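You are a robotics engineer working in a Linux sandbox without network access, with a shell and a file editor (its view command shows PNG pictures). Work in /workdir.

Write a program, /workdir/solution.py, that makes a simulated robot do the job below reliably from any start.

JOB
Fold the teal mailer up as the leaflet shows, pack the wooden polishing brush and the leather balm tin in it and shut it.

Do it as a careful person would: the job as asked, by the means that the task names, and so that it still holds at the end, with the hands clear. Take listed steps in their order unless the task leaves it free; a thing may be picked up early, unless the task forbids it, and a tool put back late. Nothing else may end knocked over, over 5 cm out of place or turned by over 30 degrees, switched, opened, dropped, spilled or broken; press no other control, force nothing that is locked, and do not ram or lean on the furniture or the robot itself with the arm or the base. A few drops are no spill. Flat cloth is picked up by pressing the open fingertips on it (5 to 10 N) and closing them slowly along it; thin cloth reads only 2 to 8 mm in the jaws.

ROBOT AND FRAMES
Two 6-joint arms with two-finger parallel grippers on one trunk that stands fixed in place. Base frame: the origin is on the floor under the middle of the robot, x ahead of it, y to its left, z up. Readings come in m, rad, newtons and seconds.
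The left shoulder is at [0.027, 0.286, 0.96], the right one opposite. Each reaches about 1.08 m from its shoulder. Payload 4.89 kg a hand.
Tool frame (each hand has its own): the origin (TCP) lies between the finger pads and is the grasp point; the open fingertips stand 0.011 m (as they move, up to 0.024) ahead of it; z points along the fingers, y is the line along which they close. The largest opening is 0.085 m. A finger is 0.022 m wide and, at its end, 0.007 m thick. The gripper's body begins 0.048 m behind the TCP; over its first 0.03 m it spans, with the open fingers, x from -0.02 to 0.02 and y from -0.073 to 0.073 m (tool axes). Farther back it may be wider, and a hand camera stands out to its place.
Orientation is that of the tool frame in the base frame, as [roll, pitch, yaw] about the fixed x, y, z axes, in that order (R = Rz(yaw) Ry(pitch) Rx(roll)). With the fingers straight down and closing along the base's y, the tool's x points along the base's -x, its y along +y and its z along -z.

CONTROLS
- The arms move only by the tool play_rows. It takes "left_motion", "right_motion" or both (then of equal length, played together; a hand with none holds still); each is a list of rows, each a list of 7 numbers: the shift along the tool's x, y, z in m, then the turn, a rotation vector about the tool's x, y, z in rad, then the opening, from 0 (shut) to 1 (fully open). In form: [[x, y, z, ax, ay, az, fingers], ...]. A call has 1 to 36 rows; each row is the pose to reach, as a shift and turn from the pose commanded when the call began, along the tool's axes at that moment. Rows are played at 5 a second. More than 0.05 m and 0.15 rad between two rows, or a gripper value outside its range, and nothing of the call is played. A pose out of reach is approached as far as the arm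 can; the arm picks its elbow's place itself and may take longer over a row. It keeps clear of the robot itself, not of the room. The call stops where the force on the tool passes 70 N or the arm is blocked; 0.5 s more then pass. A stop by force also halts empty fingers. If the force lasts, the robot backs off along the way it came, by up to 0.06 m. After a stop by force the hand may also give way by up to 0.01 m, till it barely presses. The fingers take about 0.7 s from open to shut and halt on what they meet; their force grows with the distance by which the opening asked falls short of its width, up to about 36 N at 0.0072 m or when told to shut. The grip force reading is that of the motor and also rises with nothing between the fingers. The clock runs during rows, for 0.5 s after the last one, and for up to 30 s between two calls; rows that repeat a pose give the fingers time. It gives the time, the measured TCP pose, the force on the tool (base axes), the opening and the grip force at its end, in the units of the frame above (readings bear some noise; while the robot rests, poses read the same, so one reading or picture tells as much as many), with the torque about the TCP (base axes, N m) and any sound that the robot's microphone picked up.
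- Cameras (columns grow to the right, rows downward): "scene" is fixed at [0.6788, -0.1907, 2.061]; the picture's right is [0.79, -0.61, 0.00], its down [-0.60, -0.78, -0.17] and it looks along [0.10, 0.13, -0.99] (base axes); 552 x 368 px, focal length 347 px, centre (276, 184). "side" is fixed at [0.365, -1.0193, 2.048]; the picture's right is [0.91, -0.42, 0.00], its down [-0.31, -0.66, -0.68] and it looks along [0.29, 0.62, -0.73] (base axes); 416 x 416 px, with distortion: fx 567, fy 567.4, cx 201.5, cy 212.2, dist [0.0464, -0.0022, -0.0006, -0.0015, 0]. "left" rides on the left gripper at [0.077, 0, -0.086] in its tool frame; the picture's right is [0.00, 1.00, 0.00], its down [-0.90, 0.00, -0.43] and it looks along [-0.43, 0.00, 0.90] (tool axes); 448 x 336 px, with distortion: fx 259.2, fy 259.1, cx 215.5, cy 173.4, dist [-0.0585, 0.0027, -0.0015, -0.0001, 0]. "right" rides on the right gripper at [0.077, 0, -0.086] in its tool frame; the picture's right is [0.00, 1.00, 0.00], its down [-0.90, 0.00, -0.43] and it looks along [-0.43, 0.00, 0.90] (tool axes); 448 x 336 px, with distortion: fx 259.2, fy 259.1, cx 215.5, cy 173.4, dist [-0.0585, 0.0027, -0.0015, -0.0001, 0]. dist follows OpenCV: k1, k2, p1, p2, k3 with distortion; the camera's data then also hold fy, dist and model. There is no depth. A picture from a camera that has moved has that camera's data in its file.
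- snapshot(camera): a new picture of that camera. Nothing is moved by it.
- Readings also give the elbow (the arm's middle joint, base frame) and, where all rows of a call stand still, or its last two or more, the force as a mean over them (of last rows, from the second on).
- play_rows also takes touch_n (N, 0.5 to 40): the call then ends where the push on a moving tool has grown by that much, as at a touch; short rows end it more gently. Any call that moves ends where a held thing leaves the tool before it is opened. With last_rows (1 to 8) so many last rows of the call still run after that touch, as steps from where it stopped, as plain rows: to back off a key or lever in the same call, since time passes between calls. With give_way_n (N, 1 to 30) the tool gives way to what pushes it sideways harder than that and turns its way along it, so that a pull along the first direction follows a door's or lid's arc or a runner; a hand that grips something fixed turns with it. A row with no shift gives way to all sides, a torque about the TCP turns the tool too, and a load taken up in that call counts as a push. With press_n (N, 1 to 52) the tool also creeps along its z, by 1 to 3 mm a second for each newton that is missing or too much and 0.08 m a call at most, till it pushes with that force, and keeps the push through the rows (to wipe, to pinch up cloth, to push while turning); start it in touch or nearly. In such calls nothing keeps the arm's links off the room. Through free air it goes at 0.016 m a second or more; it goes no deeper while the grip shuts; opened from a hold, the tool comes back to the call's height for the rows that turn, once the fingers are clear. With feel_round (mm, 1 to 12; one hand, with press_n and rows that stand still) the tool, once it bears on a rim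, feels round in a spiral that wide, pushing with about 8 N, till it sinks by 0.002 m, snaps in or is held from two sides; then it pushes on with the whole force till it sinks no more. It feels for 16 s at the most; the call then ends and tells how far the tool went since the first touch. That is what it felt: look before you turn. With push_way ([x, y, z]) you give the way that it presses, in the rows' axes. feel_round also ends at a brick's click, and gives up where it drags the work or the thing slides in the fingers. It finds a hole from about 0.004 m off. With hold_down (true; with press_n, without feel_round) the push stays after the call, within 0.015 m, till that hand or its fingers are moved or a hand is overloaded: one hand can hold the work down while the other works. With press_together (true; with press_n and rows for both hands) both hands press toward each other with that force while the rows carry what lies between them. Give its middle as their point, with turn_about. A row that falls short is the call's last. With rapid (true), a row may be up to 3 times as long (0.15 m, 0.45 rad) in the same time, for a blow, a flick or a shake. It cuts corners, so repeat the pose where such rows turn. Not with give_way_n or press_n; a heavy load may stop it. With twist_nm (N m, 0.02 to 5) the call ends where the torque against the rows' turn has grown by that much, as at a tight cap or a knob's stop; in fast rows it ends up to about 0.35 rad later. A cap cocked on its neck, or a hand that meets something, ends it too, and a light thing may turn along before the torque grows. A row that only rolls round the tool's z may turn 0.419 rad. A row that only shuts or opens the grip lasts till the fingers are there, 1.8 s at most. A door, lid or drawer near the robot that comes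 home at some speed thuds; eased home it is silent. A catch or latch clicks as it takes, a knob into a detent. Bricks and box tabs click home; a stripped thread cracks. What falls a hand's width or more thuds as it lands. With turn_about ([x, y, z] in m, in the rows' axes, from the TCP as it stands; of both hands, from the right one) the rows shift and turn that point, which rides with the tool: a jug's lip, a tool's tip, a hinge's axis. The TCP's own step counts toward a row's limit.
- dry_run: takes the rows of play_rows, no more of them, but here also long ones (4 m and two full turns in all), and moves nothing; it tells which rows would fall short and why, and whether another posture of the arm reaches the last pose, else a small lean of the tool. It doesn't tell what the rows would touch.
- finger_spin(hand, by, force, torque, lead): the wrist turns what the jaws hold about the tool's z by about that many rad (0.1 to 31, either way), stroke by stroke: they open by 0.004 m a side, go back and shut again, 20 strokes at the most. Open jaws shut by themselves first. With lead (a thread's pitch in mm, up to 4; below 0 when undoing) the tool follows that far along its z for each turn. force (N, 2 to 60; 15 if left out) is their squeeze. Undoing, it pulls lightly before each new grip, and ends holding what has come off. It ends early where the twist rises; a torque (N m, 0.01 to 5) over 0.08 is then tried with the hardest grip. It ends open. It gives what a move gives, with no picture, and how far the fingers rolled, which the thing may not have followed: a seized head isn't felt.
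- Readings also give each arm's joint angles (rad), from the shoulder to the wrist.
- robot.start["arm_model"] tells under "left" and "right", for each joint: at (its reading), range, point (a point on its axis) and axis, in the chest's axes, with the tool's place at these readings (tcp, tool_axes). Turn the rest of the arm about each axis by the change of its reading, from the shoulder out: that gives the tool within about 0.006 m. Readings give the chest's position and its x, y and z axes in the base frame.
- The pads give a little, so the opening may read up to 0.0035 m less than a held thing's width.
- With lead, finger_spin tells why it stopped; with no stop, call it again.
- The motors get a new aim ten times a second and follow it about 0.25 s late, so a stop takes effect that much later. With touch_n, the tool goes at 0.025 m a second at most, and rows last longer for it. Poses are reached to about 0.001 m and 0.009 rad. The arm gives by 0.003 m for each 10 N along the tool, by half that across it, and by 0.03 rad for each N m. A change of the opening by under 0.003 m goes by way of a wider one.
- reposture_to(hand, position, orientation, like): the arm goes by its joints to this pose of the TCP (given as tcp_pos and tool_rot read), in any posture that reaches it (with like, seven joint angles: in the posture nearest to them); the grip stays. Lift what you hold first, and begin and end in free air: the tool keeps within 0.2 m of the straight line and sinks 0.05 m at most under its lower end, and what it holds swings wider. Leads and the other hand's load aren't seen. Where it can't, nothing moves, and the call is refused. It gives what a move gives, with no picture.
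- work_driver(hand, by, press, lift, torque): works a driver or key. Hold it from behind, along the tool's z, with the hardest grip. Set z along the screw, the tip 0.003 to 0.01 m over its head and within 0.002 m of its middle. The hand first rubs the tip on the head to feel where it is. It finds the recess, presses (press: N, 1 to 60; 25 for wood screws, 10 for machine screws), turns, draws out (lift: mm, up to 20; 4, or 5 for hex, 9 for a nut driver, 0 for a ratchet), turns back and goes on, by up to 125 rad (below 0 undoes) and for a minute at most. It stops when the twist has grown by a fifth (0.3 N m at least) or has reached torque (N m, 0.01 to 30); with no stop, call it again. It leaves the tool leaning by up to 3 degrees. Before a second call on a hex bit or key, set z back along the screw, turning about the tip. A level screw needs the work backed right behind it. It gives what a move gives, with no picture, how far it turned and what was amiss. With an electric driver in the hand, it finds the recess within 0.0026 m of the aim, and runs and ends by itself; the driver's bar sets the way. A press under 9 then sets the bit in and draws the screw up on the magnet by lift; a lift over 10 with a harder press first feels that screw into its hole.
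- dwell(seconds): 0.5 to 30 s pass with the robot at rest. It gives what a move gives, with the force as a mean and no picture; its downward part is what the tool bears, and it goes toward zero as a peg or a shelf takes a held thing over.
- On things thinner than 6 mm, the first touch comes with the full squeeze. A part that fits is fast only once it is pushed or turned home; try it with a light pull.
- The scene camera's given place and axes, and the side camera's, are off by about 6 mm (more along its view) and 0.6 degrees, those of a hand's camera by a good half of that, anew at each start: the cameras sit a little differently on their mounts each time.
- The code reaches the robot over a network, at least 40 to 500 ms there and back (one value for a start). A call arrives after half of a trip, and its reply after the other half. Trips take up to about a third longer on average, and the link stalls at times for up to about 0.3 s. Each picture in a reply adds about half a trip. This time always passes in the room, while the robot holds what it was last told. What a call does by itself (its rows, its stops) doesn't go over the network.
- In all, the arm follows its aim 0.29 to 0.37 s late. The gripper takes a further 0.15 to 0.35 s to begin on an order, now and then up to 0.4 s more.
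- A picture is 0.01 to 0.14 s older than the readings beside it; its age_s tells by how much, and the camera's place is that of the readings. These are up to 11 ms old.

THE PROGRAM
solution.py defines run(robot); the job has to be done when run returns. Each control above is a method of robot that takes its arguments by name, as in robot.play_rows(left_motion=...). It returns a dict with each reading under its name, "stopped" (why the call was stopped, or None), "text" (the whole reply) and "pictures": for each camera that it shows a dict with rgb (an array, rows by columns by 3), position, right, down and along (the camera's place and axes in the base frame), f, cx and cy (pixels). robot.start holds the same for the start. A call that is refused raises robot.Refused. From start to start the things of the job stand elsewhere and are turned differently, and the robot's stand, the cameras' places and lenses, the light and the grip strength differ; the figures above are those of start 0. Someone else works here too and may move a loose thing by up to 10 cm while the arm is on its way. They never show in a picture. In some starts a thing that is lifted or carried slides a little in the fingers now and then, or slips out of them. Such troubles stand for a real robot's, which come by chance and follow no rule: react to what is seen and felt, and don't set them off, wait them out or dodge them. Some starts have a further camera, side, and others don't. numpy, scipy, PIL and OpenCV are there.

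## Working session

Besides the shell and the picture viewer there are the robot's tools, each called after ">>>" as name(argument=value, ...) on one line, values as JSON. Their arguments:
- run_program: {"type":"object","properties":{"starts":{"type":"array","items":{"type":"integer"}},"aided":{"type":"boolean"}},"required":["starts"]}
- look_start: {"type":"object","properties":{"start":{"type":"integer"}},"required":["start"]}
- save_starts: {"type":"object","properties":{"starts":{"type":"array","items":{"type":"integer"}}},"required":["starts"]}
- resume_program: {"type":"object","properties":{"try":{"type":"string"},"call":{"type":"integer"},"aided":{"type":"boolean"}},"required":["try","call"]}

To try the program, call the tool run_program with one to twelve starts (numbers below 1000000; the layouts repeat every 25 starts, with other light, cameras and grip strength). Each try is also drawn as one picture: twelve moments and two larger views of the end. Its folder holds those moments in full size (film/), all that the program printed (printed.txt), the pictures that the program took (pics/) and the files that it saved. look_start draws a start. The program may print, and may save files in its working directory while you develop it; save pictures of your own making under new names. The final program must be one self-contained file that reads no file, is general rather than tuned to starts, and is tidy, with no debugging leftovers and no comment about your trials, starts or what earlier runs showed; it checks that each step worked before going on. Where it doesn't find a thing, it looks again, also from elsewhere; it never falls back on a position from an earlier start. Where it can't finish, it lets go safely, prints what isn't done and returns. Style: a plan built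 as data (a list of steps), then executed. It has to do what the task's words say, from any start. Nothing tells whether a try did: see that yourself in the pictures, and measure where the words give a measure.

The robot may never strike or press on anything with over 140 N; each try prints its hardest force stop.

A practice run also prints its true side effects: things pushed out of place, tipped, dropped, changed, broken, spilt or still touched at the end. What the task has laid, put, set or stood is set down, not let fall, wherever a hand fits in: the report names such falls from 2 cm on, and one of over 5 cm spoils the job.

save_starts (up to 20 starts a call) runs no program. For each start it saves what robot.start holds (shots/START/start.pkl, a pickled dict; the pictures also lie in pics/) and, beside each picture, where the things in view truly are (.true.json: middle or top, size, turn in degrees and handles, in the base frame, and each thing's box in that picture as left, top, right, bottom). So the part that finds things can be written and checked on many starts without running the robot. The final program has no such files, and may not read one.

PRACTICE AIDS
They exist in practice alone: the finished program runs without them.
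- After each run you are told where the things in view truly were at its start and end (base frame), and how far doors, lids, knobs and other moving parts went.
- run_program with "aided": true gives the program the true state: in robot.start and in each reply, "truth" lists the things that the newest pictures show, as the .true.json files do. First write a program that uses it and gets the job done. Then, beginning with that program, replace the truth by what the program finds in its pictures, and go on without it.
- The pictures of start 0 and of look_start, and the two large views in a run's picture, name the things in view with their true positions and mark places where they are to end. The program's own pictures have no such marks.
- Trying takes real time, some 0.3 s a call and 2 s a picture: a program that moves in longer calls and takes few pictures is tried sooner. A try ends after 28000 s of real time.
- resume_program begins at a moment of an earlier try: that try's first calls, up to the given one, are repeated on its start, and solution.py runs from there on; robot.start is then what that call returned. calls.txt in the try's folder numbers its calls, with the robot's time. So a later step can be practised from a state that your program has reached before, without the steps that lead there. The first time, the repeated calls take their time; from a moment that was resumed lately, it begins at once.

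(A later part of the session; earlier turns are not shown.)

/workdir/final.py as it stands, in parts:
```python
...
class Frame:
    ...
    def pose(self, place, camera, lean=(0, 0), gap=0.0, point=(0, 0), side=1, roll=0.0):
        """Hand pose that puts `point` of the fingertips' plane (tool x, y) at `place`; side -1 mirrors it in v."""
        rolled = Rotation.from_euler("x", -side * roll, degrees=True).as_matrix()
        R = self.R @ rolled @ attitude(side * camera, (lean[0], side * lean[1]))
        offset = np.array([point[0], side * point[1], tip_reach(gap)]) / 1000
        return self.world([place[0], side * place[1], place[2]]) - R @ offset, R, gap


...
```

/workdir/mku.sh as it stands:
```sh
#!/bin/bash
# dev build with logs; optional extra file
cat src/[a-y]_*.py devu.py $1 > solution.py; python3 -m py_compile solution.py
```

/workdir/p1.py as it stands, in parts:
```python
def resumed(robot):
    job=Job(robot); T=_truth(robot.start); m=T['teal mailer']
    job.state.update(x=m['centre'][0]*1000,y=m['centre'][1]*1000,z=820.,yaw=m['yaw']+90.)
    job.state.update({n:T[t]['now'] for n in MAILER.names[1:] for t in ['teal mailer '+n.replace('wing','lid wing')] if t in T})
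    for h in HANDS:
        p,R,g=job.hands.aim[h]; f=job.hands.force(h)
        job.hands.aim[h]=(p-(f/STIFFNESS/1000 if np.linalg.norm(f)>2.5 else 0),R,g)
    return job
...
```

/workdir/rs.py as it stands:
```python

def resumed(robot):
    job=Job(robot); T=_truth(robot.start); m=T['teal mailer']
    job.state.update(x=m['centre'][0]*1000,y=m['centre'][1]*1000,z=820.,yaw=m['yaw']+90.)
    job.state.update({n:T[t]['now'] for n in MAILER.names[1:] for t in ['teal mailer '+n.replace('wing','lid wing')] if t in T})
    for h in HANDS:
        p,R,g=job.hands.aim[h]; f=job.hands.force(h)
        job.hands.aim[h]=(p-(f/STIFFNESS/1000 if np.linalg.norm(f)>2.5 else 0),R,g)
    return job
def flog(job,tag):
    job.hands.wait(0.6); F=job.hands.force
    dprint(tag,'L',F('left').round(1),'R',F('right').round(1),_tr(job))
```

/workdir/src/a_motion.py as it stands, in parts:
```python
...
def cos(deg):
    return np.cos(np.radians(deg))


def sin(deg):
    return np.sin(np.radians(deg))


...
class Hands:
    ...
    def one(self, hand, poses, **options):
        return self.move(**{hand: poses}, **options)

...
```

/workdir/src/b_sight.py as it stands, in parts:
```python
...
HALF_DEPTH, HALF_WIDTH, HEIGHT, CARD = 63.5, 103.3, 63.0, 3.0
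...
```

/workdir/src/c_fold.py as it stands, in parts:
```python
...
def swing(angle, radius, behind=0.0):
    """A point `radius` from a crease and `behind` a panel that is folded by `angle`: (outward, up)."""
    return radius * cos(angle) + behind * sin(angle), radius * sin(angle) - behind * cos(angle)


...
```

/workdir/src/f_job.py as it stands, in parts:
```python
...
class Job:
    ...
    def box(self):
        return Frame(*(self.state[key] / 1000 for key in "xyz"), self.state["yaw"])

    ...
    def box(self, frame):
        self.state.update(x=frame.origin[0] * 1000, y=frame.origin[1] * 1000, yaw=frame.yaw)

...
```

>>> run_program(starts=[139,136,114,100,101,103], aided=true)

```text
start 139: the program ran to its end; ended at 238 s after 108 calls; force stops 0; side effects: none; picture: runs/052_start139/film.png
truly, at the start (base frame, m): teal mailer middle [0.735, -0.012, 0.821], turned -62.0 degrees; wooden polishing brush middle [0.828, -0.391, 0.834], turned -126.0 degrees; teal mailer inside top [0.739, -0.011, 0.823], turned -62.0 degrees; leather balm tin middle [0.774, 0.295, 0.832], turned -51.0 degrees; teal mailer left inner wall middle [0.638, 0.167, 0.821], turned to 0.0 degrees (shut 90.0, open 0.0); teal mailer right front ear middle [0.714, -0.17, 0.821], turned to -0.0 degrees (shut 90.0, open 0.0); teal mailer left wall top middle [0.655, 0.137, 0.821], turned to 0.0 degrees (shut 90.0, open 0.0); teal mailer left front ear middle [0.591, 0.056, 0.821], turned to -0.0 degrees (shut 90.0, open 0.0); teal mailer left outer wall middle [0.671, 0.106, 0.821], turned to 0.0 degrees (shut 90.0, open 0.0); teal mailer right inner wall middle [0.833, -0.192, 0.821], turned to 0.0 degrees (shut 90.0, open 0.0); teal mailer right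 wall top middle [0.816, -0.162, 0.821], turned to 0.0 degrees (shut 90.0, open 0.0); teal mailer front wall middle [0.652, -0.058, 0.821], turned to 0.0 degrees (shut 90.0, open 0.0); teal mailer right outer wall middle [0.8, -0.131, 0.821], turned to 0.0 degrees (shut 90.0, open 0.0); teal mailer left back ear middle [0.757, 0.146, 0.821], turned to 0.0 degrees (shut 90.0, open 0.0); yellow polishing cloth middle [0.741, -0.625, 0.842]; teal mailer right back ear middle [0.88, -0.081, 0.821], turned to 0.0 degrees (shut 90.0, open 0.0)
truly, at the end (base frame, m): teal mailer middle [0.658, -0.034, 0.821], turned -90.0 degrees; wooden polishing brush middle [0.828, -0.391, 0.834], turned -126.0 degrees; teal mailer inside top [0.662, -0.034, 0.823], turned -90.0 degrees; leather balm tin middle [0.774, 0.295, 0.832], turned -51.0 degrees; teal mailer left front ear middle [0.564, 0.095, 0.82], turned to -0.6 degrees (shut 90.0, open 0.0); teal mailer right front ear middle [0.564, -0.162, 0.821], turned to -0.0 degrees (shut 90.0, open 0.0); teal mailer left outer wall middle [0.658, 0.101, 0.822], turned to 0.0 degrees (shut 90.0, open 0.0); teal mailer right outer wall middle [0.659, -0.169, 0.822], turned to 0.0 degrees (shut 90.0, open 0.0); teal mailer left wall top middle [0.658, 0.136, 0.822], turned to -0.0 degrees (shut 90.0, open 0.0); teal mailer right wall top middle [0.659, -0.203, 0.822], turned to 0.1 degrees (shut 90.0, open 0.0); teal mailer front wall middle [0.563, -0.034, 0.821], turned to -1.5 degrees (shut 90.0, open 0.0); teal mailer left inner wall middle [0.658, 0.171, 0.822], turned to -0.0 degrees (shut 90.0, open 0.0); teal mailer right inner wall middle [0.659, -0.238, 0.822], turned to -0.0 degrees (shut 90.0, open 0.0); teal mailer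 left back ear middle [0.751, 0.095, 0.828], turned to 0.0 degrees (shut 90.0, open 0.0); teal mailer right back ear middle [0.752, -0.162, 0.828], turned to 0.0 degrees (shut 90.0, open 0.0); teal mailer back wall middle [0.753, -0.033, 0.828], turned to 11.9 degrees (shut 90.0, open 0.0)
truly, parts that move: teal mailer left inner wall turns from 90 (shut) to 0 (open) degrees: 0 at the start, 0 to 0 on the way, -0 at the end; teal mailer right front ear turns from 90 (shut) to 0 (open) degrees: -0 at the start, -0 to -0 on the way, -0 at the end; teal mailer left wall top turns from 90 (shut) to 0 (open) degrees: 0 at the start, 0 to 0 on the way, -0 at the end; teal mailer left front ear turns from 90 (shut) to 0 (open) degrees: -0 at the start, -0.7 to -0 on the way, -0.6 at the end; teal mailer left outer wall turns from 90 (shut) to 0 (open) degrees: 0 at the start, 0 to 0.1 on the way, 0 at the end; teal mailer right inner wall turns from 90 (shut) to 0 (open) degrees: 0 at the start, 0 to 0 on the way, -0 at the end; teal mailer right wall top turns from 90 (shut) to 0 (open) degrees: 0 at the start, 0 to 0.1 on the way, 0.1 at the end; teal mailer front wall turns from 90 (shut) to 0 (open) degrees: 0 at the start, -4.8 to 0 on the way, -1.5 at the end
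Not done: raise the back wall, raise the front wall, fold th

start 136: the program ran to its end; ended at 300 s after 121 calls; force stops 0; side effects: none; picture: runs/052_start136/film.png
truly, at the start (base frame, m): teal mailer middle [0.743, -0.029, 0.821], turned -105.0 degrees; wooden polishing brush middle [0.761, -0.392, 0.834], turned -81.0 degrees; teal mailer inside top [0.746, -0.03, 0.823], turned -105.0 degrees; leather balm tin middle [0.762, 0.261, 0.832], turned -78.0 degrees; teal mailer left front ear middle [0.686, 0.121, 0.821], turned to -0.0 degrees (shut 90.0, open 0.0); teal mailer left inner wall middle [0.797, 0.168, 0.821], turned to 0.0 degrees (shut 90.0, open 0.0); teal mailer left wall top middle [0.788, 0.135, 0.821], turned to 0.0 degrees (shut 90.0, open 0.0); teal mailer left outer wall middle [0.778, 0.102, 0.821], turned to 0.0 degrees (shut 90.0, open 0.0); teal mailer right front ear middle [0.618, -0.127, 0.821], turned to -0.0 degrees (shut 90.0, open 0.0); teal mailer front wall middle [0.651, -0.003, 0.821], turned to 0.0 degrees (shut 90.0, open 0.0); teal mailer right inner wall middle [0.688, -0.225, 0.821], turned to 0.0 degrees (shut 90.0, open 0.0); teal mailer right wall top middle [0.697, -0.192, 0.821], turned to 0.0 degrees (shut 90.0, open 0.0); teal mailer right outer wall middle [0.707, -0.159, 0.821], turned to 0.0 degrees (shut 90.0, open 0.0); teal mailer left back ear middle [0.868, 0.07, 0.821], turned to 0.0 degrees (shut 90.0, open 0.0); brush drawer middle [0.76, 0.345, 0.686], slid to 0.0 (shut 0.0, open 0.36); teal mailer right back ear middle [0.799, -0.178, 0.821], turned to 0.0 degrees (shut 90.0, open 0.0)
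truly, at the end (base frame, m): teal mailer middle [0.629, -0.043, 0.821], turned -88.0 degrees; wooden polishing brush middle [0.761, -0.392, 0.834], turned -81.0 degrees; teal mailer inside top [0.633, -0.043, 0.823], turned -88.0 degrees; leather balm tin middle [0.762, 0.261, 0.832], turned -78.0 degrees; teal mailer tuck flap middle [0.71, -0.04, 1.037], turned to -0.0 degrees (shut 90.0, open 0.0); teal mailer left lid wing middle [0.695, 0.075, 0.948], turned to 7.6 degrees (shut 90.0, open 0.0); teal mailer left wall top middle [0.625, 0.057, 0.884], turned to 92.8 degrees (shut 90.0, open 0.0); teal mailer right lid wing middle [0.707, -0.155, 0.948], turned to -1.0 degrees (shut 90.0, open 0.0); teal mailer right wall top middle [0.633, -0.143, 0.884], turned to 93.3 degrees (shut 90.0, open 0.0); teal mailer left front ear middle [0.589, 0.056, 0.852], turned to 89.6 degrees (shut 90.0, open 0.0); teal mailer right front ear middle [0.597, -0.144, 0.852], turned to 89.6 degrees (shut 90.0, open 0.0); teal mailer lid middle [0.702, -0.04, 0.947], turned to -0.6 degrees (shut 90.0, open 0.0); teal mailer left outer wall middle [0.625, 0.061, 0.853], turned to 89.6 degrees (shut 90.0, open 0.0); teal mailer left inner wall middle [0.625, 0.054, 0.853], turned to 86.5 degrees (shut 90.0, open 0.0); teal mailer right outer wall middle [0.633, -0.146, 0.853], turned to 89.6 degrees (shut 90.0, open 0.0); teal mailer right inner wall middle [0.633, -0.139, 0.853], turned to 86.0 degrees (shut 90.0, open 0.0)
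truly, parts that move: teal mailer left front ear turns from 90 (shut) to 0 (open) degrees: -0 at the start, -0 to 154.4 on the way, 89.6 at the end; teal mailer left inner wall turns from 90 (shut) to 0 (open) degrees: 0 at the start, 0 to 105.4 on the way, 86.5 at the end; teal mailer left wall top turns from 90 (shut) to 0 (open) degrees: 0 at the start, 0 to 94.1 on the way, 92.8 at the end; teal mailer left outer wall turns from 90 (shut) to 0 (open) degrees: 0 at the start, 0 to 96.7 on the way, 89.6 at the end; teal mailer right front ear turns from 90 (shut) to 0 (open) degrees: -0 at the start, -0 to 153.6 on the way, 89.6 at the end; teal mailer front wall turns from 90 (shut) to 0 (open) degrees: 0 at the start, -5 to 133.8 on the way, 88.5 at the end; teal mailer right inner wall turns from 90 (shut) to 0 (open) degrees: 0 at the start, 0 to 105.7 on the way, 86 at the end; teal mailer right wall top turns from 90 (shut) to 0 (open) degrees: 0 at the start, 0 to 98.5 on the way, 93.3 at the end
The mailer is folded, packed and shut.

start 114: the program ran to its end; ended at 305 s after 149 calls; force stops 0; side effects: none; picture: runs/052_start114/film.png
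truly, at the start (base frame, m): teal mailer middle [0.735, -0.012, 0.821], turned -62.0 degrees; wooden polishing brush middle [0.828, -0.391, 0.834], turned -126.0 degrees; teal mailer inside top [0.739, -0.011, 0.823], turned -62.0 degrees; leather balm tin middle [0.774, 0.295, 0.832], turned -51.0 degrees; teal mailer left inner wall middle [0.638, 0.167, 0.821], turned to 0.0 degrees (shut 90.0, open 0.0); teal mailer left wall top middle [0.655, 0.137, 0.821], turned to 0.0 degrees (shut 90.0, open 0.0); teal mailer left front ear middle [0.591, 0.056, 0.821], turned to -0.0 degrees (shut 90.0, open 0.0); teal mailer left outer wall middle [0.671, 0.106, 0.821], turned to 0.0 degrees (shut 90.0, open 0.0); teal mailer left back ear middle [0.757, 0.146, 0.821], turned to 0.0 degrees (shut 90.0, open 0.0); yellow polishing cloth middle [0.741, -0.625, 0.842]
truly, at the end (base frame, m): teal mailer middle [0.629, -0.106, 0.821], turned -87.0 degrees; wooden polishing brush middle [0.828, -0.391, 0.834], turned -126.0 degrees; teal mailer inside top [0.633, -0.106, 0.823], turned -87.0 degrees; leather balm tin middle [0.774, 0.295, 0.832], turned -51.0 degrees; teal mailer tuck flap middle [0.71, -0.102, 1.037], turned to -0.0 degrees (shut 90.0, open 0.0); teal mailer left lid wing middle [0.694, 0.013, 0.948], turned to 6.6 degrees (shut 90.0, open 0.0); teal mailer left wall top middle [0.624, -0.006, 0.884], turned to 92.1 degrees (shut 90.0, open 0.0); teal mailer right lid wing middle [0.709, -0.218, 0.948], turned to -0.5 degrees (shut 90.0, open 0.0); teal mailer right wall top middle [0.634, -0.206, 0.884], turned to 94.2 degrees (shut 90.0, open 0.0); teal mailer left front ear middle [0.587, -0.008, 0.853], turned to 89.5 degrees (shut 90.0, open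 0.0); teal mailer right front ear middle [0.597, -0.208, 0.853], turned to 89.5 degrees (shut 90.0, open 0.0); teal mailer lid middle [0.702, -0.102, 0.947], turned to -0.7 degrees (shut 90.0, open 0.0); teal mailer left outer wall middle [0.624, -0.003, 0.853], turned to 89.5 degrees (shut 90.0, open 0.0); teal mailer left inner wall middle [0.624, -0.01, 0.853], turned to 87.2 degrees (shut 90.0, open 0.0); teal mailer right outer wall middle [0.634, -0.21, 0.853], turned to 89.6 degrees (shut 90.0, open 0.0); teal mailer right inner wall middle [0.634, -0.203, 0.853], turned to 85.1 degrees (shut 90.0, open 0.0)
truly, parts that move: teal mailer left inner wall turns from 90 (shut) to 0 (open) degrees: 0 at the start, 0 to 110 on the way, 87.2 at the end; teal mailer left wall top turns from 90 (shut) to 0 (open) degrees: 0 at the start, 0 to 94 on the way, 92.1 at the end; teal mailer left front ear turns from 90 (shut) to 0 (open) degrees: -0 at the start, -2.3 to 154.8 on the way, 89.5 at the end; teal mailer left outer wall turns from 90 (shut) to 0 (open) degrees: 0 at the start, 0 to 95.5 on the way, 89.5 at the end; teal mailer left back ear turns from 90 (shut) to 0 (open) degrees: 0 at the start, -3.2 to 149.4 on the way, 89.5 at the end; teal mailer right front ear turns from 90 (shut) to 0 (open) degrees: -0 at the start, -2.3 to 153.6 on the way, 89.5 at the end; teal mailer right outer wall turns from 90 (shut) to 0 (open) degrees: 0 at the start, 0 to 90.4 on the way, 89.6 at the end; teal mailer right wall top turns from 90 (shut) to 0 (open) degrees: 0 at the start, 0 to 98 on the way, 94.2 at the end
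The mailer is folded, packed and shut.

start 100: the program ran to its end; ended at 276 s after 118 calls; force stops 0; side effects: none; picture: runs/052_start100/film.png
truly, at the start (base frame, m): teal mailer middle [0.723, -0.018, 0.821], turned -75.0 degrees; wooden polishing brush middle [0.771, -0.364, 0.834], turned -119.0 degrees; teal mailer inside top [0.726, -0.017, 0.823], turned -75.0 degrees; leather balm tin middle [0.752, 0.274, 0.832], turned -93.0 degrees; teal mailer right front ear middle [0.664, -0.166, 0.821], turned to -0.0 degrees (shut 90.0, open 0.0); teal mailer left front ear middle [0.599, 0.083, 0.821], turned to -0.0 degrees (shut 90.0, open 0.0); teal mailer front wall middle [0.63, -0.042, 0.821], turned to 0.0 degrees (shut 90.0, open 0.0); teal mailer left inner wall middle [0.671, 0.179, 0.821], turned to 0.0 degrees (shut 90.0, open 0.0); teal mailer left wall top middle [0.68, 0.146, 0.821], turned to 0.0 degrees (shut 90.0, open 0.0); teal mailer right outer wall middle [0.757, -0.149, 0.821], turned to 0.0 degrees (shut 90.0, open 0.0); teal mailer right wall top middle [0.766, -0.182, 0.821], turned to 0.0 degrees (shut 90.0, open 0.0); teal mailer right inner wall middle [0.774, -0.216, 0.821], turned to 0.0 degrees (shut 90.0, open 0.0); teal mailer left outer wall middle [0.688, 0.113, 0.821], turned to 0.0 degrees (shut 90.0, open 0.0); teal mailer left back ear middle [0.781, 0.13, 0.821], turned to 0.0 degrees (shut 90.0, open 0.0); teal mailer right back ear middle [0.846, -0.119, 0.821], turned to 0.0 degrees (shut 90.0, open 0.0); teal mailer back wall middle [0.815, 0.006, 0.821], turned to -0.0 degrees (shut 90.0, open 0.0)
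truly, at the end (base frame, m): teal mailer middle [0.641, -0.041, 0.821], turned -87.0 degrees; wooden polishing brush middle [0.771, -0.364, 0.834], turned -119.0 degrees; teal mailer inside top [0.645, -0.041, 0.823], turned -87.0 degrees; leather balm tin middle [0.752, 0.274, 0.832], turned -93.0 degrees; teal mailer tuck flap middle [0.722, -0.037, 1.037], turned to -0.0 degrees (shut 90.0, open 0.0); teal mailer left lid wing middle [0.707, 0.078, 0.948], turned to 5.8 degrees (shut 90.0, open 0.0); teal mailer left wall top middle [0.636, 0.059, 0.884], turned to 92.7 degrees (shut 90.0, open 0.0); teal mailer right lid wing middle [0.72, -0.153, 0.948], turned to -0.5 degrees (shut 90.0, open 0.0); teal mailer right wall top middle [0.646, -0.141, 0.884], turned to 94.5 degrees (shut 90.0, open 0.0); teal mailer left front ear middle [0.6, 0.058, 0.853], turned to 89.5 degrees (shut 90.0, open 0.0); teal mailer right front ear middle [0.609, -0.143, 0.853], turned to 89.5 degrees (shut 90.0, open 0.0); teal mailer lid middle [0.715, -0.037, 0.947], turned to -0.8 degrees (shut 90.0, open 0.0); teal mailer left outer wall middle [0.636, 0.063, 0.853], turned to 89.5 degrees (shut 90.0, open 0.0); teal mailer left inner wall middle [0.636, 0.056, 0.853], turned to 86.7 degrees (shut 90.0, open 0.0); teal mailer right outer wall middle [0.646, -0.144, 0.853], turned to 89.6 degrees (shut 90.0, open 0.0); teal mailer right inner wall middle [0.645, -0.137, 0.853], turned to 84.9 degrees (shut 90.0, open 0.0)
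truly, parts that move: teal mailer right front ear turns from 90 (shut) to 0 (open) degrees: -0 at the start, -1.5 to 155.1 on the way, 89.5 at the end; teal mailer left front ear turns from 90 (shut) to 0 (open) degrees: -0 at the start, -1.5 to 156.9 on the way, 89.5 at the end; teal mailer front wall turns from 90 (shut) to 0 (open) degrees: 0 at the start, -4.6 to 135.1 on the way, 88.1 at the end; teal mailer left inner wall turns from 90 (shut) to 0 (open) degrees: 0 at the start, 0 to 110.3 on the way, 86.7 at the end; teal mailer left wall top turns from 90 (shut) to 0 (open) degrees: 0 at the start, 0 to 94.4 on the way, 92.7 at the end; teal mailer right outer wall turns from 90 (shut) to 0 (open) degrees: 0 at the start, 0 to 90.4 on the way, 89.6 at the end; teal mailer right wall top turns from 90 (shut) to 0 (open) degrees: 0 at the start, 0 to 98.1 on the way, 94.5 at the end; teal mailer right inner wall turns from 90 (shut) to 0 (open) degrees: 0 at the start, 0 to 109.7 on the way, 84.9 at the end
The mailer is folded, packed and shut.

start 101: the program ran to its end; ended at 269 s after 108 calls; force stops 0; side effects: none; picture: runs/052_start101/film.png
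truly, at the start (base frame, m): teal mailer middle [0.76, -0.09, 0.821], turned -103.0 degrees; wooden polishing brush middle [0.844, -0.354, 0.834], turned -106.0 degrees; teal mailer inside top [0.764, -0.091, 0.823], turned -103.0 degrees; leather balm tin middle [0.8, 0.32, 0.832], turned -95.0 degrees; teal mailer right front ear middle [0.638, -0.193, 0.821], turned to -0.0 degrees (shut 90.0, open 0.0); teal mailer right inner wall middle [0.712, -0.289, 0.821], turned to 0.0 degrees (shut 90.0, open 0.0); teal mailer right wall top middle [0.72, -0.255, 0.821], turned to 0.0 degrees (shut 90.0, open 0.0); teal mailer right outer wall middle [0.728, -0.222, 0.821], turned to 0.0 degrees (shut 90.0, open 0.0); teal mailer right back ear middle [0.821, -0.237, 0.821], turned to 0.0 degrees (shut 90.0, open 0.0); teal mailer front wall middle [0.667, -0.068, 0.821], turned to 0.0 degrees (shut 90.0, open 0.0); teal mailer left front ear middle [0.698, 0.057, 0.821], turned to -0.0 degrees (shut 90.0, open 0.0); teal mailer back wall middle [0.853, -0.113, 0.821], turned to -0.0 degrees (shut 90.0, open 0.0); teal mailer right lid wing middle [0.918, -0.247, 0.821], turned to 0.0 degrees (shut 90.0, open 0.0); lace drawer middle [0.76, -0.217, 0.686], slid to 0.0 (shut 0.0, open 0.36); teal mailer left inner wall middle [0.807, 0.108, 0.821], turned to 0.0 degrees (shut 90.0, open 0.0)
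truly, at the end (base frame, m): teal mailer middle [0.662, -0.036, 0.822], turned -88.0 degrees; wooden polishing brush middle [0.844, -0.354, 0.834], turned -106.0 degrees; teal mailer inside top [0.666, -0.036, 0.823], turned -88.0 degrees; leather balm tin middle [0.8, 0.32, 0.832], turned -95.0 degrees; teal mailer left front ear middle [0.565, 0.09, 0.821], turned to 0.0 degrees (shut 90.0, open 0.0); teal mailer right front ear middle [0.572, -0.167, 0.822], turned to 0.8 degrees (shut 90.0, open 0.0); teal mailer left outer wall middle [0.659, 0.099, 0.822], turned to 0.2 degrees (shut 90.0, open 0.0); teal mailer left wall top middle [0.658, 0.134, 0.822], turned to 0.0 degrees (shut 90.0, open 0.0); teal mailer right outer wall middle [0.666, -0.171, 0.822], turned to 0.0 degrees (shut 90.0, open 0.0); teal mailer front wall middle [0.567, -0.039, 0.821], turned to -0.3 degrees (shut 90.0, open 0.0); teal mailer right wall top middle [0.667, -0.206, 0.822], turned to -0.0 degrees (shut 90.0, open 0.0); teal mailer left inner wall middle [0.657, 0.168, 0.822], turned to -0.0 degrees (shut 90.0, open 0.0); teal mailer right inner wall middle [0.668, -0.24, 0.822], turned to -0.0 degrees (shut 90.0, open 0.0); teal mailer left back ear middle [0.752, 0.095, 0.829], turned to 0.9 degrees (shut 90.0, open 0.0); teal mailer right back ear middle [0.759, -0.162, 0.828], turned to 0.0 degrees (shut 90.0, open 0.0); teal mailer back wall middle [0.757, -0.033, 0.829], turned to 12.9 degrees (shut 90.0, open 0.0)
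truly, parts that move: teal mailer right front ear turns from 90 (shut) to 0 (open) degrees: -0 at the start, -0 to 0.9 on the way, 0.8 at the end; teal mailer right inner wall turns from 90 (shut) to 0 (open) degrees: 0 at the start, 0 to 0 on the way, -0 at the end; teal mailer right wall top turns from 90 (shut) to 0 (open) degrees: 0 at the start, 0 to 0 on the way, -0 at the end; teal mailer right outer wall turns from 90 (shut) to 0 (open) degrees: 0 at the start, 0 to 0.1 on the way, 0 at the end; teal mailer right back ear turns from 90 (shut) to 0 (open) degrees: 0 at the start, 0 to 0 on the way, 0 at the end; teal mailer front wall turns from 90 (shut) to 0 (open) degrees: 0 at the start, -5 to 0.1 on the way, -0.3 at the end; teal mailer left front ear turns from 90 (shut) to 0 (open) degrees: -0 at the start, -0 to -0 on the way, 0 at the end; teal mailer back wall turns from 90 (shut) to 0 (open) degrees: -0 at the start, -1.1 to 39.4 on the way, 12.9 at the end
Not done: raise the back wall, raise the front wall, fold th

start 103: the program ran to its end; ended at 332 s after 149 calls; force stops 0; side effects: none; picture: runs/052_start103/film.png
truly, at the start (base frame, m): teal mailer middle [0.746, -0.016, 0.821], turned -118.0 degrees; wooden polishing brush middle [0.742, -0.357, 0.834], turned -74.0 degrees; teal mailer inside top [0.75, -0.018, 0.823], turned -118.0 degrees; leather balm tin middle [0.774, 0.289, 0.832], turned -94.0 degrees; teal mailer right inner wall middle [0.65, -0.196, 0.821], turned to 0.0 degrees (shut 90.0, open 0.0); teal mailer right wall top middle [0.666, -0.166, 0.821], turned to 0.0 degrees (shut 90.0, open 0.0); teal mailer right front ear middle [0.602, -0.085, 0.821], turned to -0.0 degrees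 (shut 90.0, open 0.0); teal mailer right outer wall middle [0.682, -0.135, 0.821], turned to 0.0 degrees (shut 90.0, open 0.0); teal mailer left front ear middle [0.724, 0.142, 0.821], turned to -0.0 degrees (shut 90.0, open 0.0); teal mailer front wall middle [0.662, 0.029, 0.821], turned to 0.0 degrees (shut 90.0, open 0.0); teal mailer right back ear middle [0.768, -0.174, 0.821], turned to 0.0 degrees (shut 90.0, open 0.0); teal mailer left outer wall middle [0.81, 0.103, 0.821], turned to 0.0 degrees (shut 90.0, open 0.0); teal mailer left wall top middle [0.826, 0.134, 0.821], turned to 0.0 degrees (shut 90.0, open 0.0); teal mailer left inner wall middle [0.843, 0.164, 0.821], turned to 0.0 degrees (shut 90.0, open 0.0); teal mailer right lid wing middle [0.86, -0.208, 0.821], turned to 0.0 degrees (shut 90.0, open 0.0); teal mailer back wall middle [0.83, -0.061, 0.821], turned to -0.0 degrees (shut 90.0, open 0.0)
truly, at the end (base frame, m): teal mailer middle [0.622, -0.049, 0.821], turned -93.0 degrees; wooden polishing brush middle [0.742, -0.357, 0.834], turned -74.0 degrees; teal mailer inside top [0.626, -0.05, 0.823], turned -93.0 degrees; leather balm tin middle [0.774, 0.289, 0.832], turned -94.0 degrees; teal mailer left inner wall middle [0.63, 0.101, 0.898], turned to 43.9 degrees (shut 90.0, open 0.0); teal mailer right front ear middle [0.566, -0.157, 0.859], turned to 69.0 degrees (shut 90.0, open 0.0); teal mailer left front ear middle [0.579, 0.058, 0.86], turned to 79.6 degrees (shut 90.0, open 0.0); teal mailer right lid wing middle [0.724, -0.17, 0.941], turned to -1.2 degrees (shut 90.0, open 0.0); teal mailer left wall top middle [0.63, 0.104, 0.865], turned to 16.5 degrees (shut 90.0, open 0.0); teal mailer left lid wing middle [0.734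, 0.06, 0.941], turned to 3.7 degrees (shut 90.0, open 0.0); teal mailer front wall middle [0.547, -0.046, 0.851], turned to 68.3 degrees (shut 90.0, open 0.0); teal mailer tuck flap middle [0.76, -0.056, 1.024], turned to -0.0 degrees (shut 90.0, open 0.0); teal mailer left outer wall middle [0.629, 0.078, 0.842], turned to 39.5 degrees (shut 90.0, open 0.0); teal mailer right back ear middle [0.666, -0.163, 0.859], turned to 67.4 degrees (shut 90.0, open 0.0); teal mailer left back ear middle [0.675, 0.054, 0.859], turned to 77.4 degrees (shut 90.0, open 0.0); teal mailer lid middle [0.729, -0.055, 0.939], turned to -0.7 degrees (shut 90.0, open 0.0)
truly, parts that move: teal mailer right inner wall turns from 90 (shut) to 0 (open) degrees: 0 at the start, 0 to 0 on the way, -0 at the end; teal mailer right wall top turns from 90 (shut) to 0 (open) degrees: 0 at the start, 0 to 0.1 on the way, 0.1 at the end; teal mailer right front ear turns from 90 (shut) to 0 (open) degrees: -0 at the start, -2.1 to 156.5 on the way, 69 at the end; teal mailer right outer wall turns from 90 (shut) to 0 (open) degrees: 0 at the start, 0 to 2.9 on the way, 0.2 at the end; teal mailer left front ear turns from 90 (shut) to 0 (open) degrees: -0 at the start, -2.1 to 154.3 on the way, 79.6 at the end; teal mailer front wall turns from 90 (shut) to 0 (open) degrees: 0 at the start, -4.6 to 135.4 on the way, 68.3 at the end; teal mailer right back ear turns from 90 (shut) to 0 (open) degrees: 0 at the start, -1 to 152.5 on the way, 67.4 at the end; teal mailer left outer wall turns from 90 (shut) to 0 (open) degrees: 0 at the start, 0 to 96.1 on the way, 39.5 at the end
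Not done: lock the left side wall, lock the right side wall.
```

```bash
cd /workdir && for s in 139 101 136 114 100 103; do echo $s; grep -m1 -A5 "^in t" runs/052_start$s/log.txt | cut -c1-140 | grep -v "^set\|^rel"; done; grep -m2 -A1 "look[34] " runs/052_start139/log.txt | cut -c1-150;  grep -m1 "look2 " runs/052_start101/log.txt | cut -c1-150
```

```text
139
in t=50 L [-1, 0, 0] R [1, 1, 3] w 0 60  TRUE [-2, -1, 12],-1 F=-5
held t=56 L [0, 0, -1] R [-1, -1, 31] r[0, 0, 13] w 0 62  TRUE [-1, -2, 1],-1 B=8 L=4 lw=10
58 t=58 L [1, 2, -3] R [0, -1, 30] r[0, 0, 13] w 0 62  TRUE [-1, -2, 1],-1 B=39 L=8 lw=60
138 t=61 L [0, 1, 0] R [-1, -2, 32] r[0, 0, 13] w 0 62  TRUE [-1, -2, 1],-1 B=9 lw=44
101
in t=61 L [0, 1, 0] R [0, 1, 2] r[-2, 0, -1] w 0 60  TRUE [-3, 1, 14],-1 F=-5
held t=67 L [0, 0, -1] R [2, 0, 32] r[0, 1, 15] w 0 61  TRUE [-1, 0, 1],-1 B=8 L=4 lw=10
58 t=69 L [1, 3, -1] R [2, 0, 32] r[1, 1, 15] w 0 62  TRUE [-1, 0, 1],-1 B=39 L=8 lw=60
138 t=73 L [1, 0, 0] R [3, 0, 33] l[0, 0, -2] r[1, 1, 15] w 0 62  TRUE [-1, 0, 1],-1 B=10 lw=45
136
in t=60 L [-1, -1, 0] R [0, 1, 3] w 0 61  TRUE [-1, 1, 14],0 F=-5
held t=68 L [0, 1, -2] R [2, 0, 31] l[-2, 0, 0] r[0, 0, 13] w 0 62  TRUE [0, 0, 1],-1 B=8 L=4 lw=10
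58 t=70 L [2, 2, -2] R [2, 0, 30] l[-1, 2, 1] r[0, 0, 13] w 0 62  TRUE [0, 0, 1],-1 B=52 L=8 lw=19
138 t=73 L [2, 1, 1] R [3, 0, 31] l[0, -3, 2] r[0, 0, 13] w 0 62  TRUE [-1, 0, 1],-1 B=136 L=9 lbe=-2 lw=9
114
in t=47 L [0, 1, 0] R [0, 1, 1] r[-1, 1, 2] w 0 60  TRUE [-3, -1, 10],0 F=-4
held t=52 L [0, 1, -1] R [1, 0, 33] r[0, 0, 15] w 0 63  TRUE [-2, -1, 1],0 F=-2 B=8 L=4 lw=10
58 t=54 L [2, 2, 0] R [2, -1, 33] l[-2, 2, 1] r[0, 0, 15] w 0 63  TRUE [-2, -1, 1],0 F=-2 B=52 L=8 lw=16
138 t=56 L [2, -1, 1] R [4, 1, 32] r[0, 0, 15] w 0 62  TRUE [-2, -1, 1],0 B=136 L=8 lbe=-2 lw=7
100
in t=52 L [0, -1, -1] R [0, 0, 2] w 0 61  TRUE [-2, 1, 14],1 F=-5
held t=58 L [1, 0, -1] R [1, 0, 32] r[-1, 1, 15] w 0 62  TRUE [-1, 0, 1],1 B=8 L=4 lw=10
58 t=60 L [2, 2, 0] R [1, 0, 32] r[-1, 0, 15] w 0 62  TRUE [-1, 0, 1],1 B=52 L=8 lw=13
138 t=63 L [2, -1, 1] R [1, -2, 34] r[-1, 1, 15] w 0 61  TRUE [-1, 0, 1],1 B=136 L=9 lbe=-3 lw=6
103
in t=51 L [-1, 0, 0] R [0, 2, 1] w 0 60  TRUE [-2, 0, 12],0 F=-5
held t=56 L [1, 1, -1] R [1, 0, 35] r[0, 1, 15] w 0 61  TRUE [0, -1, 1],0 B=8 L=4 lw=10
58 t=58 L [2, 2, -2] R [0, 0, 36] l[0, 3, 0] r[0, 1, 15] w 0 61  TRUE [0, -1, 1],0 B=51 L=8 lw=16
138 t=60 L [3, -1, 1] R [1, 0, 37] r[0, 1, 15] w 0 61  TRUE [0, -1, 1],0 B=136 L=9 lbe=-3 lw=7
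== look3 t=79 659,-33,0.4 a=0.81 B=9  TRUE [-1, -2, 2],-1 B=9
PRINT Trying to raise the back wall: the back wall stands at 9 degrees.
--
== look4 t=118 659,-33,0.6 a=0.82 B=13  TRUE [0, 0, 2],-0 B=12
PRINT Trying to raise the back wall: the back wall stands at 13 degrees.
== look2 t=49 663,-35,1.8 a=0.94   TRUE [2, 1, 2],2 
```

```bash
cd /workdir && for s in 136 114 100 103; do echo $s; grep -B1 -A100 -m1 "^on ears" runs/052_start$s/log.txt | awk '/row=/{exit} {print}' | grep -v "^rel\|^pressed\|^rocked" | sed 's/ lw=[0-9]*//; s/ w [0-9]* [0-9]* / /' | cut -c1-175 | head -32; done
```

```text
136
== look8 t=210 627,-41,-2.6 a=0.76 F=72 B=70 lfe=80 lbe=83 low=53 lwt=19 liw=12 rfe=83 rbe=80  TRUE [2, -3, 1],-2 F=72 lfe=81 lbe=79 low=52 lwt=23 liw=10 rfe=83 rbe=78
on ears t=220 L [0, 0, 0] R [0, 0, 7] l[0, -2, 0] r[2, -1, 2]  TRUE [0, 1, 1],1 lfe=88 lbe=87 low=54 lwt=23 liw=10 rfe=90 rbe=85
held t=222 L [0, 0, 0] R [0, -2, 9] l[0, -2, 0] r[2, -1, 3]  TRUE [0, 1, 1],1 lfe=89 lbe=87 low=54 lwt=23 liw=10 rfe=90 rbe=85
flat t=224 L [0, 0, 2] R [-1, -2, 9] r[2, 0, 3]  TRUE [0, 1, 1],1 F=92 lfe=90 lbe=90 low=90 lwt=66 liw=21 rfe=90 rbe=86
down t=227 L [-1, -1, 2] R [-1, -1, 8] l[-2, -2, 0] r[2, 0, 2]  TRUE [4, 1, 1],-1 B=90 lfe=90 lbe=90 low=88 lwt=77 liw=55 rfe=89 rbe=86
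pinch t=231 L [0, 2, 1] R [0, 0, 7] r[2, 0, 1]  TRUE [5, 1, 3],-1 B=91 lfe=90 lbe=90 low=90 lwt=72 liw=101 rfe=89 rbe=85
shut t=238 L [-3, -3, 12] R [0, -1, 5] l[-1, 0, 5] heard: click, click  TRUE [5, -1, 2],-0 B=88 lfe=90 lbe=90 low=90 lwt=90 liw=91 rfe=88 rbe=81
== look9 t=248 634,-45,-1.8 a=0.88 F=88 B=88 lfe=90 lbe=90 low=90 lwt=93 liw=87 rfe=83 rbe=79  TRUE [7, -3, 1],1 F=90 lfe=90 lbe=90 low=90 lwt=93 liw=86 rfe=84 rbe=78
== look10 t=265 622,-45,-0.1 a=0.87 F=89 B=87 lfe=90 lbe=90 low=90 lwt=93 liw=87 rfe=83 rbe=79  TRUE [-2, 1, 1],0 F=90 lfe=90 lbe=90 low=90 lwt=93 liw=86 rfe=83 rbe=78
   ears [83, 79]
held t=274 L [-5, 1, 31] R [0, 0, 0] l[1, 1, 14]  TRUE [2, 2, 1],-1 F=90 B=88 lfe=90 lbe=90 low=90 lwt=93 liw=86
114
== look8 t=173 628,-37,-1.6 a=0.85 F=72 B=70 lfe=79 lbe=80 low=53 lwt=19 liw=12 rfe=79 rbe=80  TRUE [1, -2, 1],-2 F=72 lfe=79 lbe=76 low=52 lwt=22 liw=11 rfe=78 rbe=77
on ears t=185 L [0, 1, 0] R [0, -1, 6] r[0, 0, 3]  TRUE [0, 1, 1],-0 lfe=88 lbe=86 low=53 lwt=22 liw=11 rfe=88 rbe=86
INJECT lift t=188 L [0, 0, 0] R [-1, 1, 9] r[0, 0, 4]  TRUE [0, 1, 2],-0 lfe=88 lbe=86 low=53 lwt=22 liw=11 rfe=88 rbe=86
held t=188 L [1, 0, 1] R [-1, 0, 0]  TRUE [0, 1, 2],-0 lfe=80 lbe=78 low=53 lwt=22 liw=11 rfe=79 rbe=78
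flat t=190 L [-2, 0, 6] R [0, -1, 0] l[0, -1, 4]  TRUE [3, -31, 1],4 F=77 B=73 lfe=96 lbe=98 low=92 lwt=44 liw=19 rfe=78 rbe=77
== look9 t=201 631,-80,3.4 a=0.89 F=76 B=74 lfe=78 lbe=79 low=53 lwt=20 liw=12 rfe=79 rbe=79  TRUE [4, -43, 1],5 F=77 lfe=79 lbe=76 low=52 lwt=22 liw=11 rfe=78 rbe=77
PRINT Trying to lock the left side wall: the mailer slid out from under the other hand; the left outer wall stands at 53 degrees; the left wall top stands at 20 degrees; the l
on ears t=210 L [0, 0, 0] R [-1, 0, 6] r[0, 0, 4]  TRUE [0, 0, 1],-0 lfe=88 lbe=86 low=51 lwt=23 liw=11 rfe=84 rbe=86
INJECT lift t=211 L [0, 0, 0] R [0, 0, 8] r[0, 0, 5]  TRUE [0, 0, 2],-0 lfe=88 lbe=86 low=51 lwt=23 liw=11 rfe=84 rbe=86
held t=213 L [0, -1, 0] R [1, 0, 0] l[-1, 0, -2]  TRUE [0, 0, 1],-0 lfe=79 lbe=77 low=51 lwt=22 liw=11 rfe=79 rbe=77
flat t=214 L [-1, 0, 6] R [0, 0, 1] l[0, 0, 4]  TRUE [2, -21, 1],3 F=77 B=73 lfe=99 lbe=101 low=92 lwt=50 liw=23 rfe=78 rbe=77
== look10 t=225 637,-109,6.7 a=0.88 F=76 B=74 lfe=82 lbe=79 low=53 lwt=20 liw=14 rfe=79 rbe=79  TRUE [4, -29, 1],4 F=77 lfe=79 lbe=76 low=52 lwt=24 liw=11 rfe=78 rbe=77
PRINT Trying to lock the left side wall: the mailer slid out from under the other hand; the left outer wall stands at 53 degrees; the left wall top stands at 20 degrees; the l
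on ears t=235 L [0, 0, 0] R [-1, -1, 6] r[1, 1, 4]  TRUE [0, 0, 1],0 lfe=88 lbe=86 low=52 lwt=24 liw=11 rfe=88 rbe=88
held t=236 L [0, 0, 0] R [0, 0, 8] r[1, 1, 5]  TRUE [0, 0, 1],0 lfe=88 lbe=87 low=52 lwt=24 liw=11 rfe=88 rbe=88
flat t=238 L [0, 0, 2] R [0, 0, 9] l[0, 0, 2] r[1, 1, 5]  TRUE [0, 0, 1],0 F=92 lfe=90 lbe=90 low=90 lwt=63 liw=22 rfe=88 rbe=88
down t=240 L [0, -2, 1] R [-1, 1, 10] r[0, 1, 5]  TRUE [1, 0, 1],-1 B=90 lfe=90 lbe=90 low=88 lwt=78 liw=55 rfe=87 rbe=88
pinch t=244 L [0, 1, 1] R [-1, 0, 9] r[0, 1, 5]  TRUE [1, 2, 4],0 B=90 lfe=90 lbe=90 low=89 lwt=72 liw=101 rfe=85 rbe=85
shut t=248 L [-2, -1, 8] R [-1, 0, 9] l[-1, -1, 6] r[0, 1, 5] heard: click, click  TRUE [2, -2, 1],0 B=90 lfe=90 lbe=90 low=90 lwt=84 liw=96 rfe=89 rbe=88
== look11 t=256 644,-112,9.5 a=0.91 F=90 B=89 lfe=90 lbe=90 low=90 lwt=93 liw=87 rfe=80 rbe=81  TRUE [5, -5, 1],2 F=91 lfe=90 lbe=90 low=90 lwt=93 liw=86 rfe=79 rbe=78
== look12 t=269 702,-108,0.3 a=0.88 F=90 B=89 lfe=90 lbe=90 low=90 lwt=93 liw=87 rfe=79 rbe=79  TRUE [1, 5, 1],0 F=91 lfe=90 lbe=90 low=90 lwt=93 liw=86 rfe=78 rbe=77
== look13 t=279 623,-108,1.0 a=0.88 F=88 B=89 lfe=90 lbe=90 low=90 lwt=93 liw=87 rfe=78 rbe=78  TRUE [-3, 1, 1],1 F=90 lfe=90 lbe=90 low=90 lwt=93 liw=86 rfe=78 rbe=77
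   ears [78, 78]
held t=286 L [-3, 1, 29] R [0, 0, 0] l[1, 2, 14] r[-1, 0, -2]  TRUE [3, 2, 1],-1 F=90 B=89 lfe=90 lbe=90 low=90 lwt=93 liw=86
100
== look8 t=196 625,-37,-0.1 a=0.84 F=72 B=69 lfe=81 lbe=82 low=52 lwt=19 liw=13 rfe=81 rbe=82  TRUE [0, -2, 1],0 F=72 lfe=81 lbe=78 low=52 lwt=23 liw=9 rfe=80 rbe=78
on ears t=210 L [0, 0, 0] R [0, -1, 6] r[0, 0, 3]  TRUE [0, 0, 1],0 lfe=87 lbe=85 low=52 lwt=23 liw=9 rfe=88 rbe=86
held t=215 L [0, 0, 0] R [-1, 0, 10] r[0, 0, 5]  TRUE [0, 0, 2],0 F=92 lfe=88 low=52 lwt=23 liw=9 rfe=88 rbe=86
flat t=217 L [0, 1, 2] R [-1, -2, 9] r[0, 0, 5]  TRUE [0, 0, 1],0 F=92 lfe=90 lbe=90 low=90 lwt=66 liw=20 rfe=88 rbe=86
down t=220 L [-1, -1, 2] R [-2, 0, 8] r[0, 0, 5]  TRUE [2, 0, 1],-1 B=90 lfe=90 lbe=90 low=88 lwt=77 liw=56 rfe=88 rbe=86
   STOP stopped in row 9 (left hand): the held thing left the tool; the commanded pose is now the measured one [-0.  2. -0.] [-0. -1.  2.]
pinch t=228 L [-1, 1, 0] R [0, -1, 6]  TRUE [3, -2, 3],0 B=89 lfe=90 lbe=90 low=90 lwt=70 liw=110 rfe=86 rbe=82
shut t=230 L [-2, -1, 14] R [0, -1, 6] l[0, -2, 7]  TRUE [4, -3, 1],0 B=90 lfe=90 lbe=90 low=90 lwt=70 liw=110 rfe=82 rbe=76
== look9 t=239 633,-43,1.9 a=0.89 F=90 B=89 lfe=90 lbe=90 low=90 lwt=93 liw=87 rfe=82 rbe=81  TRUE [8, -5, 1],2 F=91 lfe=90 lbe=90 low=90 lwt=93 liw=86 rfe=80 rbe=76
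   ears [82, 81]
held t=251 L [-2, 3, 30] R [0, 0, 0] l[3, 1, 15]  TRUE [4, 3, 1],-2 F=91 B=90 lfe=90 lbe=90 low=90 lwt=93 liw=86
103
== look8 t=186 620,-38,0.2 a=0.87 F=72 B=69 lfe=79 lbe=80 low=52 lwt=20 liw=12 rfe=81 rbe=81  TRUE [-1, -2, 1],-0 F=72 lfe=80 lbe=78 low=51 lwt=23 liw=11 rfe=81 rbe=78
on ears t=200 L [0, 2, 2] R [0, -1, 6] l[-2, -3, 2] r[0, 0, 4]  TRUE [1, -3, 1],1 F=92 lfe=88 lbe=78 low=29 lwt=43 liw=22 rfe=89 rbe=86
INJECT lift t=201 L [0, 1, 3] R [0, -1, 9] l[-2, -3, 2] r[0, 0, 5]  TRUE [1, -3, 1],1 F=92 lfe=88 lbe=78 low=29 lwt=43 liw=22 rfe=89 rbe=86
held t=203 L [0, 1, 3] R [0, 0, 0] l[-2, -3, 2]  TRUE [1, -5, 1],1 lfe=80 lbe=78 low=29 lwt=42 liw=21 rfe=81 rbe=78
flat t=205 L [-1, 0, 3] R [0, 0, -1] l[0, -3, 3]  TRUE [4, -9, 1],1 F=78 lfe=89 lbe=94 low=87 lwt=54 liw=35 rfe=81 rbe=78
== look9 t=216 610,-47,-0.2 a=0.84 F=69 B=68 lfe=81 lbe=79 low=50 lwt=22 liw=19 rfe=81 rbe=79  TRUE [-9, -9, 1],-0 F=80 lfe=80 lbe=78 low=49 lwt=27 liw=15 rfe=78 rbe=65
PRINT Trying to lock the left side wall: the mailer slid out from under the other hand; the front wall stands at 69 degrees; the back wall stands at 68 degrees; the left outer
on ears t=227 L [0, 0, 0] R [-1, -1, 5] r[-3, -3, 4]  TRUE [2, 1, 1],0 lfe=88 lbe=78 low=48 lwt=27 liw=15 rfe=83 rbe=68
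held t=229 L [0, 0, 0] R [-2, -1, 9] r[-4, -2, 6]  TRUE [2, 1, 2],0 lfe=88 lbe=78 low=48 lwt=27 liw=15 rfe=83 rbe=68
flat t=231 L [0, 1, 3] R [-1, 0, 10] l[5, -1, 1] r[-3, -2, 6]  TRUE [3, 0, 2],0 F=92 lfe=90 lbe=97 low=90 lwt=52 liw=37 rfe=83 rbe=68
   STOP stopped in row 6 (left hand): the force on the tool changed by as much as was asked; the commanded pose now lies on the row's line, as far along as the tool got [-0.  
   STOP stopped in row 5 (left hand): the held thing left the tool; the commanded pose is now the measured one [-1.  0.  4.] [1. 0. 4.]
== look10 t=246 622,-44,-2.9 a=0.90 F=79 B=72 lfe=79 lbe=79 low=50 lwt=38 liw=41 rfe=74 rbe=78  TRUE [11, 4, 1],-3 F=80 lfe=80 lbe=78 low=52 lwt=27 liw=51 rfe=74 rbe=61
PRINT Trying to lock the left side wall: the inner wall caught on the way down; the left outer wall stands at 50 degrees; the left wall top stands at 38 degrees; the left inne
on ears t=257 L [0, 0, 0] R [-2, -2, 8] r[1, 2, 3]  TRUE [0, 1, 1],-0 F=92 lfe=88 lbe=78 low=52 lwt=29 liw=55 rfe=85 rbe=70
held t=258 L [0, 0, 0] R [-1, -2, 10] r[2, 3, 4]  TRUE [0, 1, 1],-0 F=92 lfe=88 lbe=78 low=52 lwt=29 liw=55 rfe=85 rbe=70
```

```bash
cd /workdir && cat rs.py > p1.py; cat >> p1.py <<'EOF'
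NEW=((18,125,121,64,5),(32,118,113,68,15),(45,115,107,68,25),(58,115,103,62,32),(72,115,90,55,36),(90,118,78,48,38))
def run(robot):
    job=resumed(robot); box,hands=job.box,job.hands
    def peg(angle, radius, v, lean=60, turn=0, behind=12,dv=0):
        out, up = swing(angle, radius, behind)
        return box.pose((HALF_DEPTH + out, v+dv, up), -90 - turn, (lean * sin(turn), lean * cos(turn)))
    for dv in DV:
        if dv>0:
            hands.one('left',[peg(*p,dv=dv) for p in NEW[:3]]); job.log(f'{dv} 45')
            hands.one('left',[peg(*p,dv=dv) for p in NEW[3:4]]); job.log(f'{dv} 58')
            hands.one('left',[peg(*p,dv=dv) for p in NEW[4:5]]); job.log(f'{dv} 72')
        else:
            for p in NEW:
                hands.one('left',[peg(*p,dv=dv)]); job.log(f'{dv} {p[0]}')
        hands.one('left',[peg(*p) for p in NEW[-2::-1]]+[peg(0,135,130,behind=-12)]); job.log('back')
DV=(9,-7)
EOF
./mku.sh p1.py; grep -h "^   ears" runs/0[3-5]*/log.txt | tr -d ' ears[]' | tr '\n' ' '
```

```text
77,78 81,79 78,81 81,79 86,78 74,79 83,84 67,75 80,80 85,85 78,82 77,78 76,80 78,77 80,85 76,78 78,81 82,81 76,80 77,78 79,80 78,78 80,83 76,78 78,82 79,81 79,80 71,78 80,79 80,80 79,85 79,80 83,78 80,80 76,79 83,80 69,75 85,84 82,80 77,81 69,66 68,66 79,80 87,81 82,78 77,84 77,77 77,83 82,81 78,78 83,79 
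```

>>> resume_program(try="043_start139", call=34, aided=true)

```text
start 139: the program ran to its end; ended at 71 s after 11 calls; force stops 0; side effects: care box is still touched; care box left dust is still touched; picture: runs/053_start139/film.png
truly, at the start (base frame, m): teal mailer middle [0.735, -0.012, 0.821], turned -62.0 degrees; wooden polishing brush middle [0.828, -0.391, 0.834], turned -126.0 degrees; teal mailer inside top [0.739, -0.011, 0.823], turned -62.0 degrees; leather balm tin middle [0.774, 0.295, 0.832], turned -51.0 degrees; teal mailer left inner wall middle [0.638, 0.167, 0.821], turned to 0.0 degrees (shut 90.0, open 0.0); teal mailer right front ear middle [0.714, -0.17, 0.821], turned to -0.0 degrees (shut 90.0, open 0.0); teal mailer left wall top middle [0.655, 0.137, 0.821], turned to 0.0 degrees (shut 90.0, open 0.0); teal mailer left front ear middle [0.591, 0.056, 0.821], turned to -0.0 degrees (shut 90.0, open 0.0); teal mailer left outer wall middle [0.671, 0.106, 0.821], turned to 0.0 degrees (shut 90.0, open 0.0); teal mailer right inner wall middle [0.833, -0.192, 0.821], turned to 0.0 degrees (shut 90.0, open 0.0); teal mailer right wall top middle [0.816, -0.162, 0.821], turned to 0.0 degrees (shut 90.0, open 0.0); teal mailer front wall middle [0.652, -0.058, 0.821], turned to 0.0 degrees (shut 90.0, open 0.0); teal mailer right outer wall middle [0.8, -0.131, 0.821], turned to 0.0 degrees (shut 90.0, open 0.0); teal mailer left back ear middle [0.757, 0.146, 0.821], turned to 0.0 degrees (shut 90.0, open 0.0); yellow polishing cloth middle [0.741, -0.625, 0.842]; teal mailer right back ear middle [0.88, -0.081, 0.821], turned to 0.0 degrees (shut 90.0, open 0.0)
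truly, at the end (base frame, m): teal mailer middle [0.659, -0.033, 0.821], turned -90.0 degrees; wooden polishing brush middle [0.828, -0.391, 0.834], turned -126.0 degrees; teal mailer inside top [0.663, -0.033, 0.823], turned -90.0 degrees; leather balm tin middle [0.774, 0.295, 0.832], turned -51.0 degrees; teal mailer left lid wing middle [0.849, 0.083, 0.823], turned to 0.0 degrees (shut 90.0, open 0.0); teal mailer front wall middle [0.563, -0.034, 0.821], turned to -1.5 degrees (shut 90.0, open 0.0); teal mailer left back ear middle [0.753, 0.096, 0.822], turned to 0.0 degrees (shut 90.0, open 0.0); teal mailer left front ear middle [0.564, 0.095, 0.821], turned to -0.4 degrees (shut 90.0, open 0.0); teal mailer right front ear middle [0.565, -0.162, 0.821], turned to 0.0 degrees (shut 90.0, open 0.0); teal mailer left outer wall middle [0.658, 0.102, 0.822], turned to 0.0 degrees (shut 90.0, open 0.0); teal mailer back wall middle [0.754, -0.033, 0.822], turned to 1.8 degrees (shut 90.0, open 0.0); teal mailer right outer wall middle [0.659, -0.168, 0.822], turned to 0.1 degrees (shut 90.0, open 0.0); teal mailer lid middle [0.848, -0.033, 0.823], turned to -2.5 degrees (shut 90.0, open 0.0); teal mailer tuck flap middle [0.938, -0.032, 0.822], turned to 0.5 degrees (shut 90.0, open 0.0); teal mailer left wall top middle [0.658, 0.137, 0.822], turned to -0.0 degrees (shut 90.0, open 0.0); teal mailer right wall top middle [0.659, -0.203, 0.822], turned to 0.1 degrees (shut 90.0, open 0.0)
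truly, parts that move: teal mailer left inner wall turns from 90 (shut) to 0 (open) degrees: 0 at the start, 0 to 0 on the way, 0 at the end; teal mailer right front ear turns from 90 (shut) to 0 (open) degrees: -0 at the start, -0 to -0 on the way, 0 at the end; teal mailer left wall top turns from 90 (shut) to 0 (open) degrees: 0 at the start, 0 to 0 on the way, -0 at the end; teal mailer left front ear turns from 90 (shut) to 0 (open) degrees: -0 at the start, -0.4 to -0 on the way, -0.4 at the end; teal mailer left outer wall turns from 90 (shut) to 0 (open) degrees: 0 at the start, 0 to 0 on the way, 0 at the end; teal mailer right inner wall turns from 90 (shut) to 0 (open) degrees: 0 at the start, 0 to 0 on the way, 0 at the end; teal mailer right wall top turns from 90 (shut) to 0 (open) degrees: 0 at the start, 0 to 0.1 on the way, 0.1 at the end; teal mailer front wall turns from 90 (shut) to 0 (open) degrees: 0 at the start, -1.5 to 0 on the way, -1.5 at the end
```

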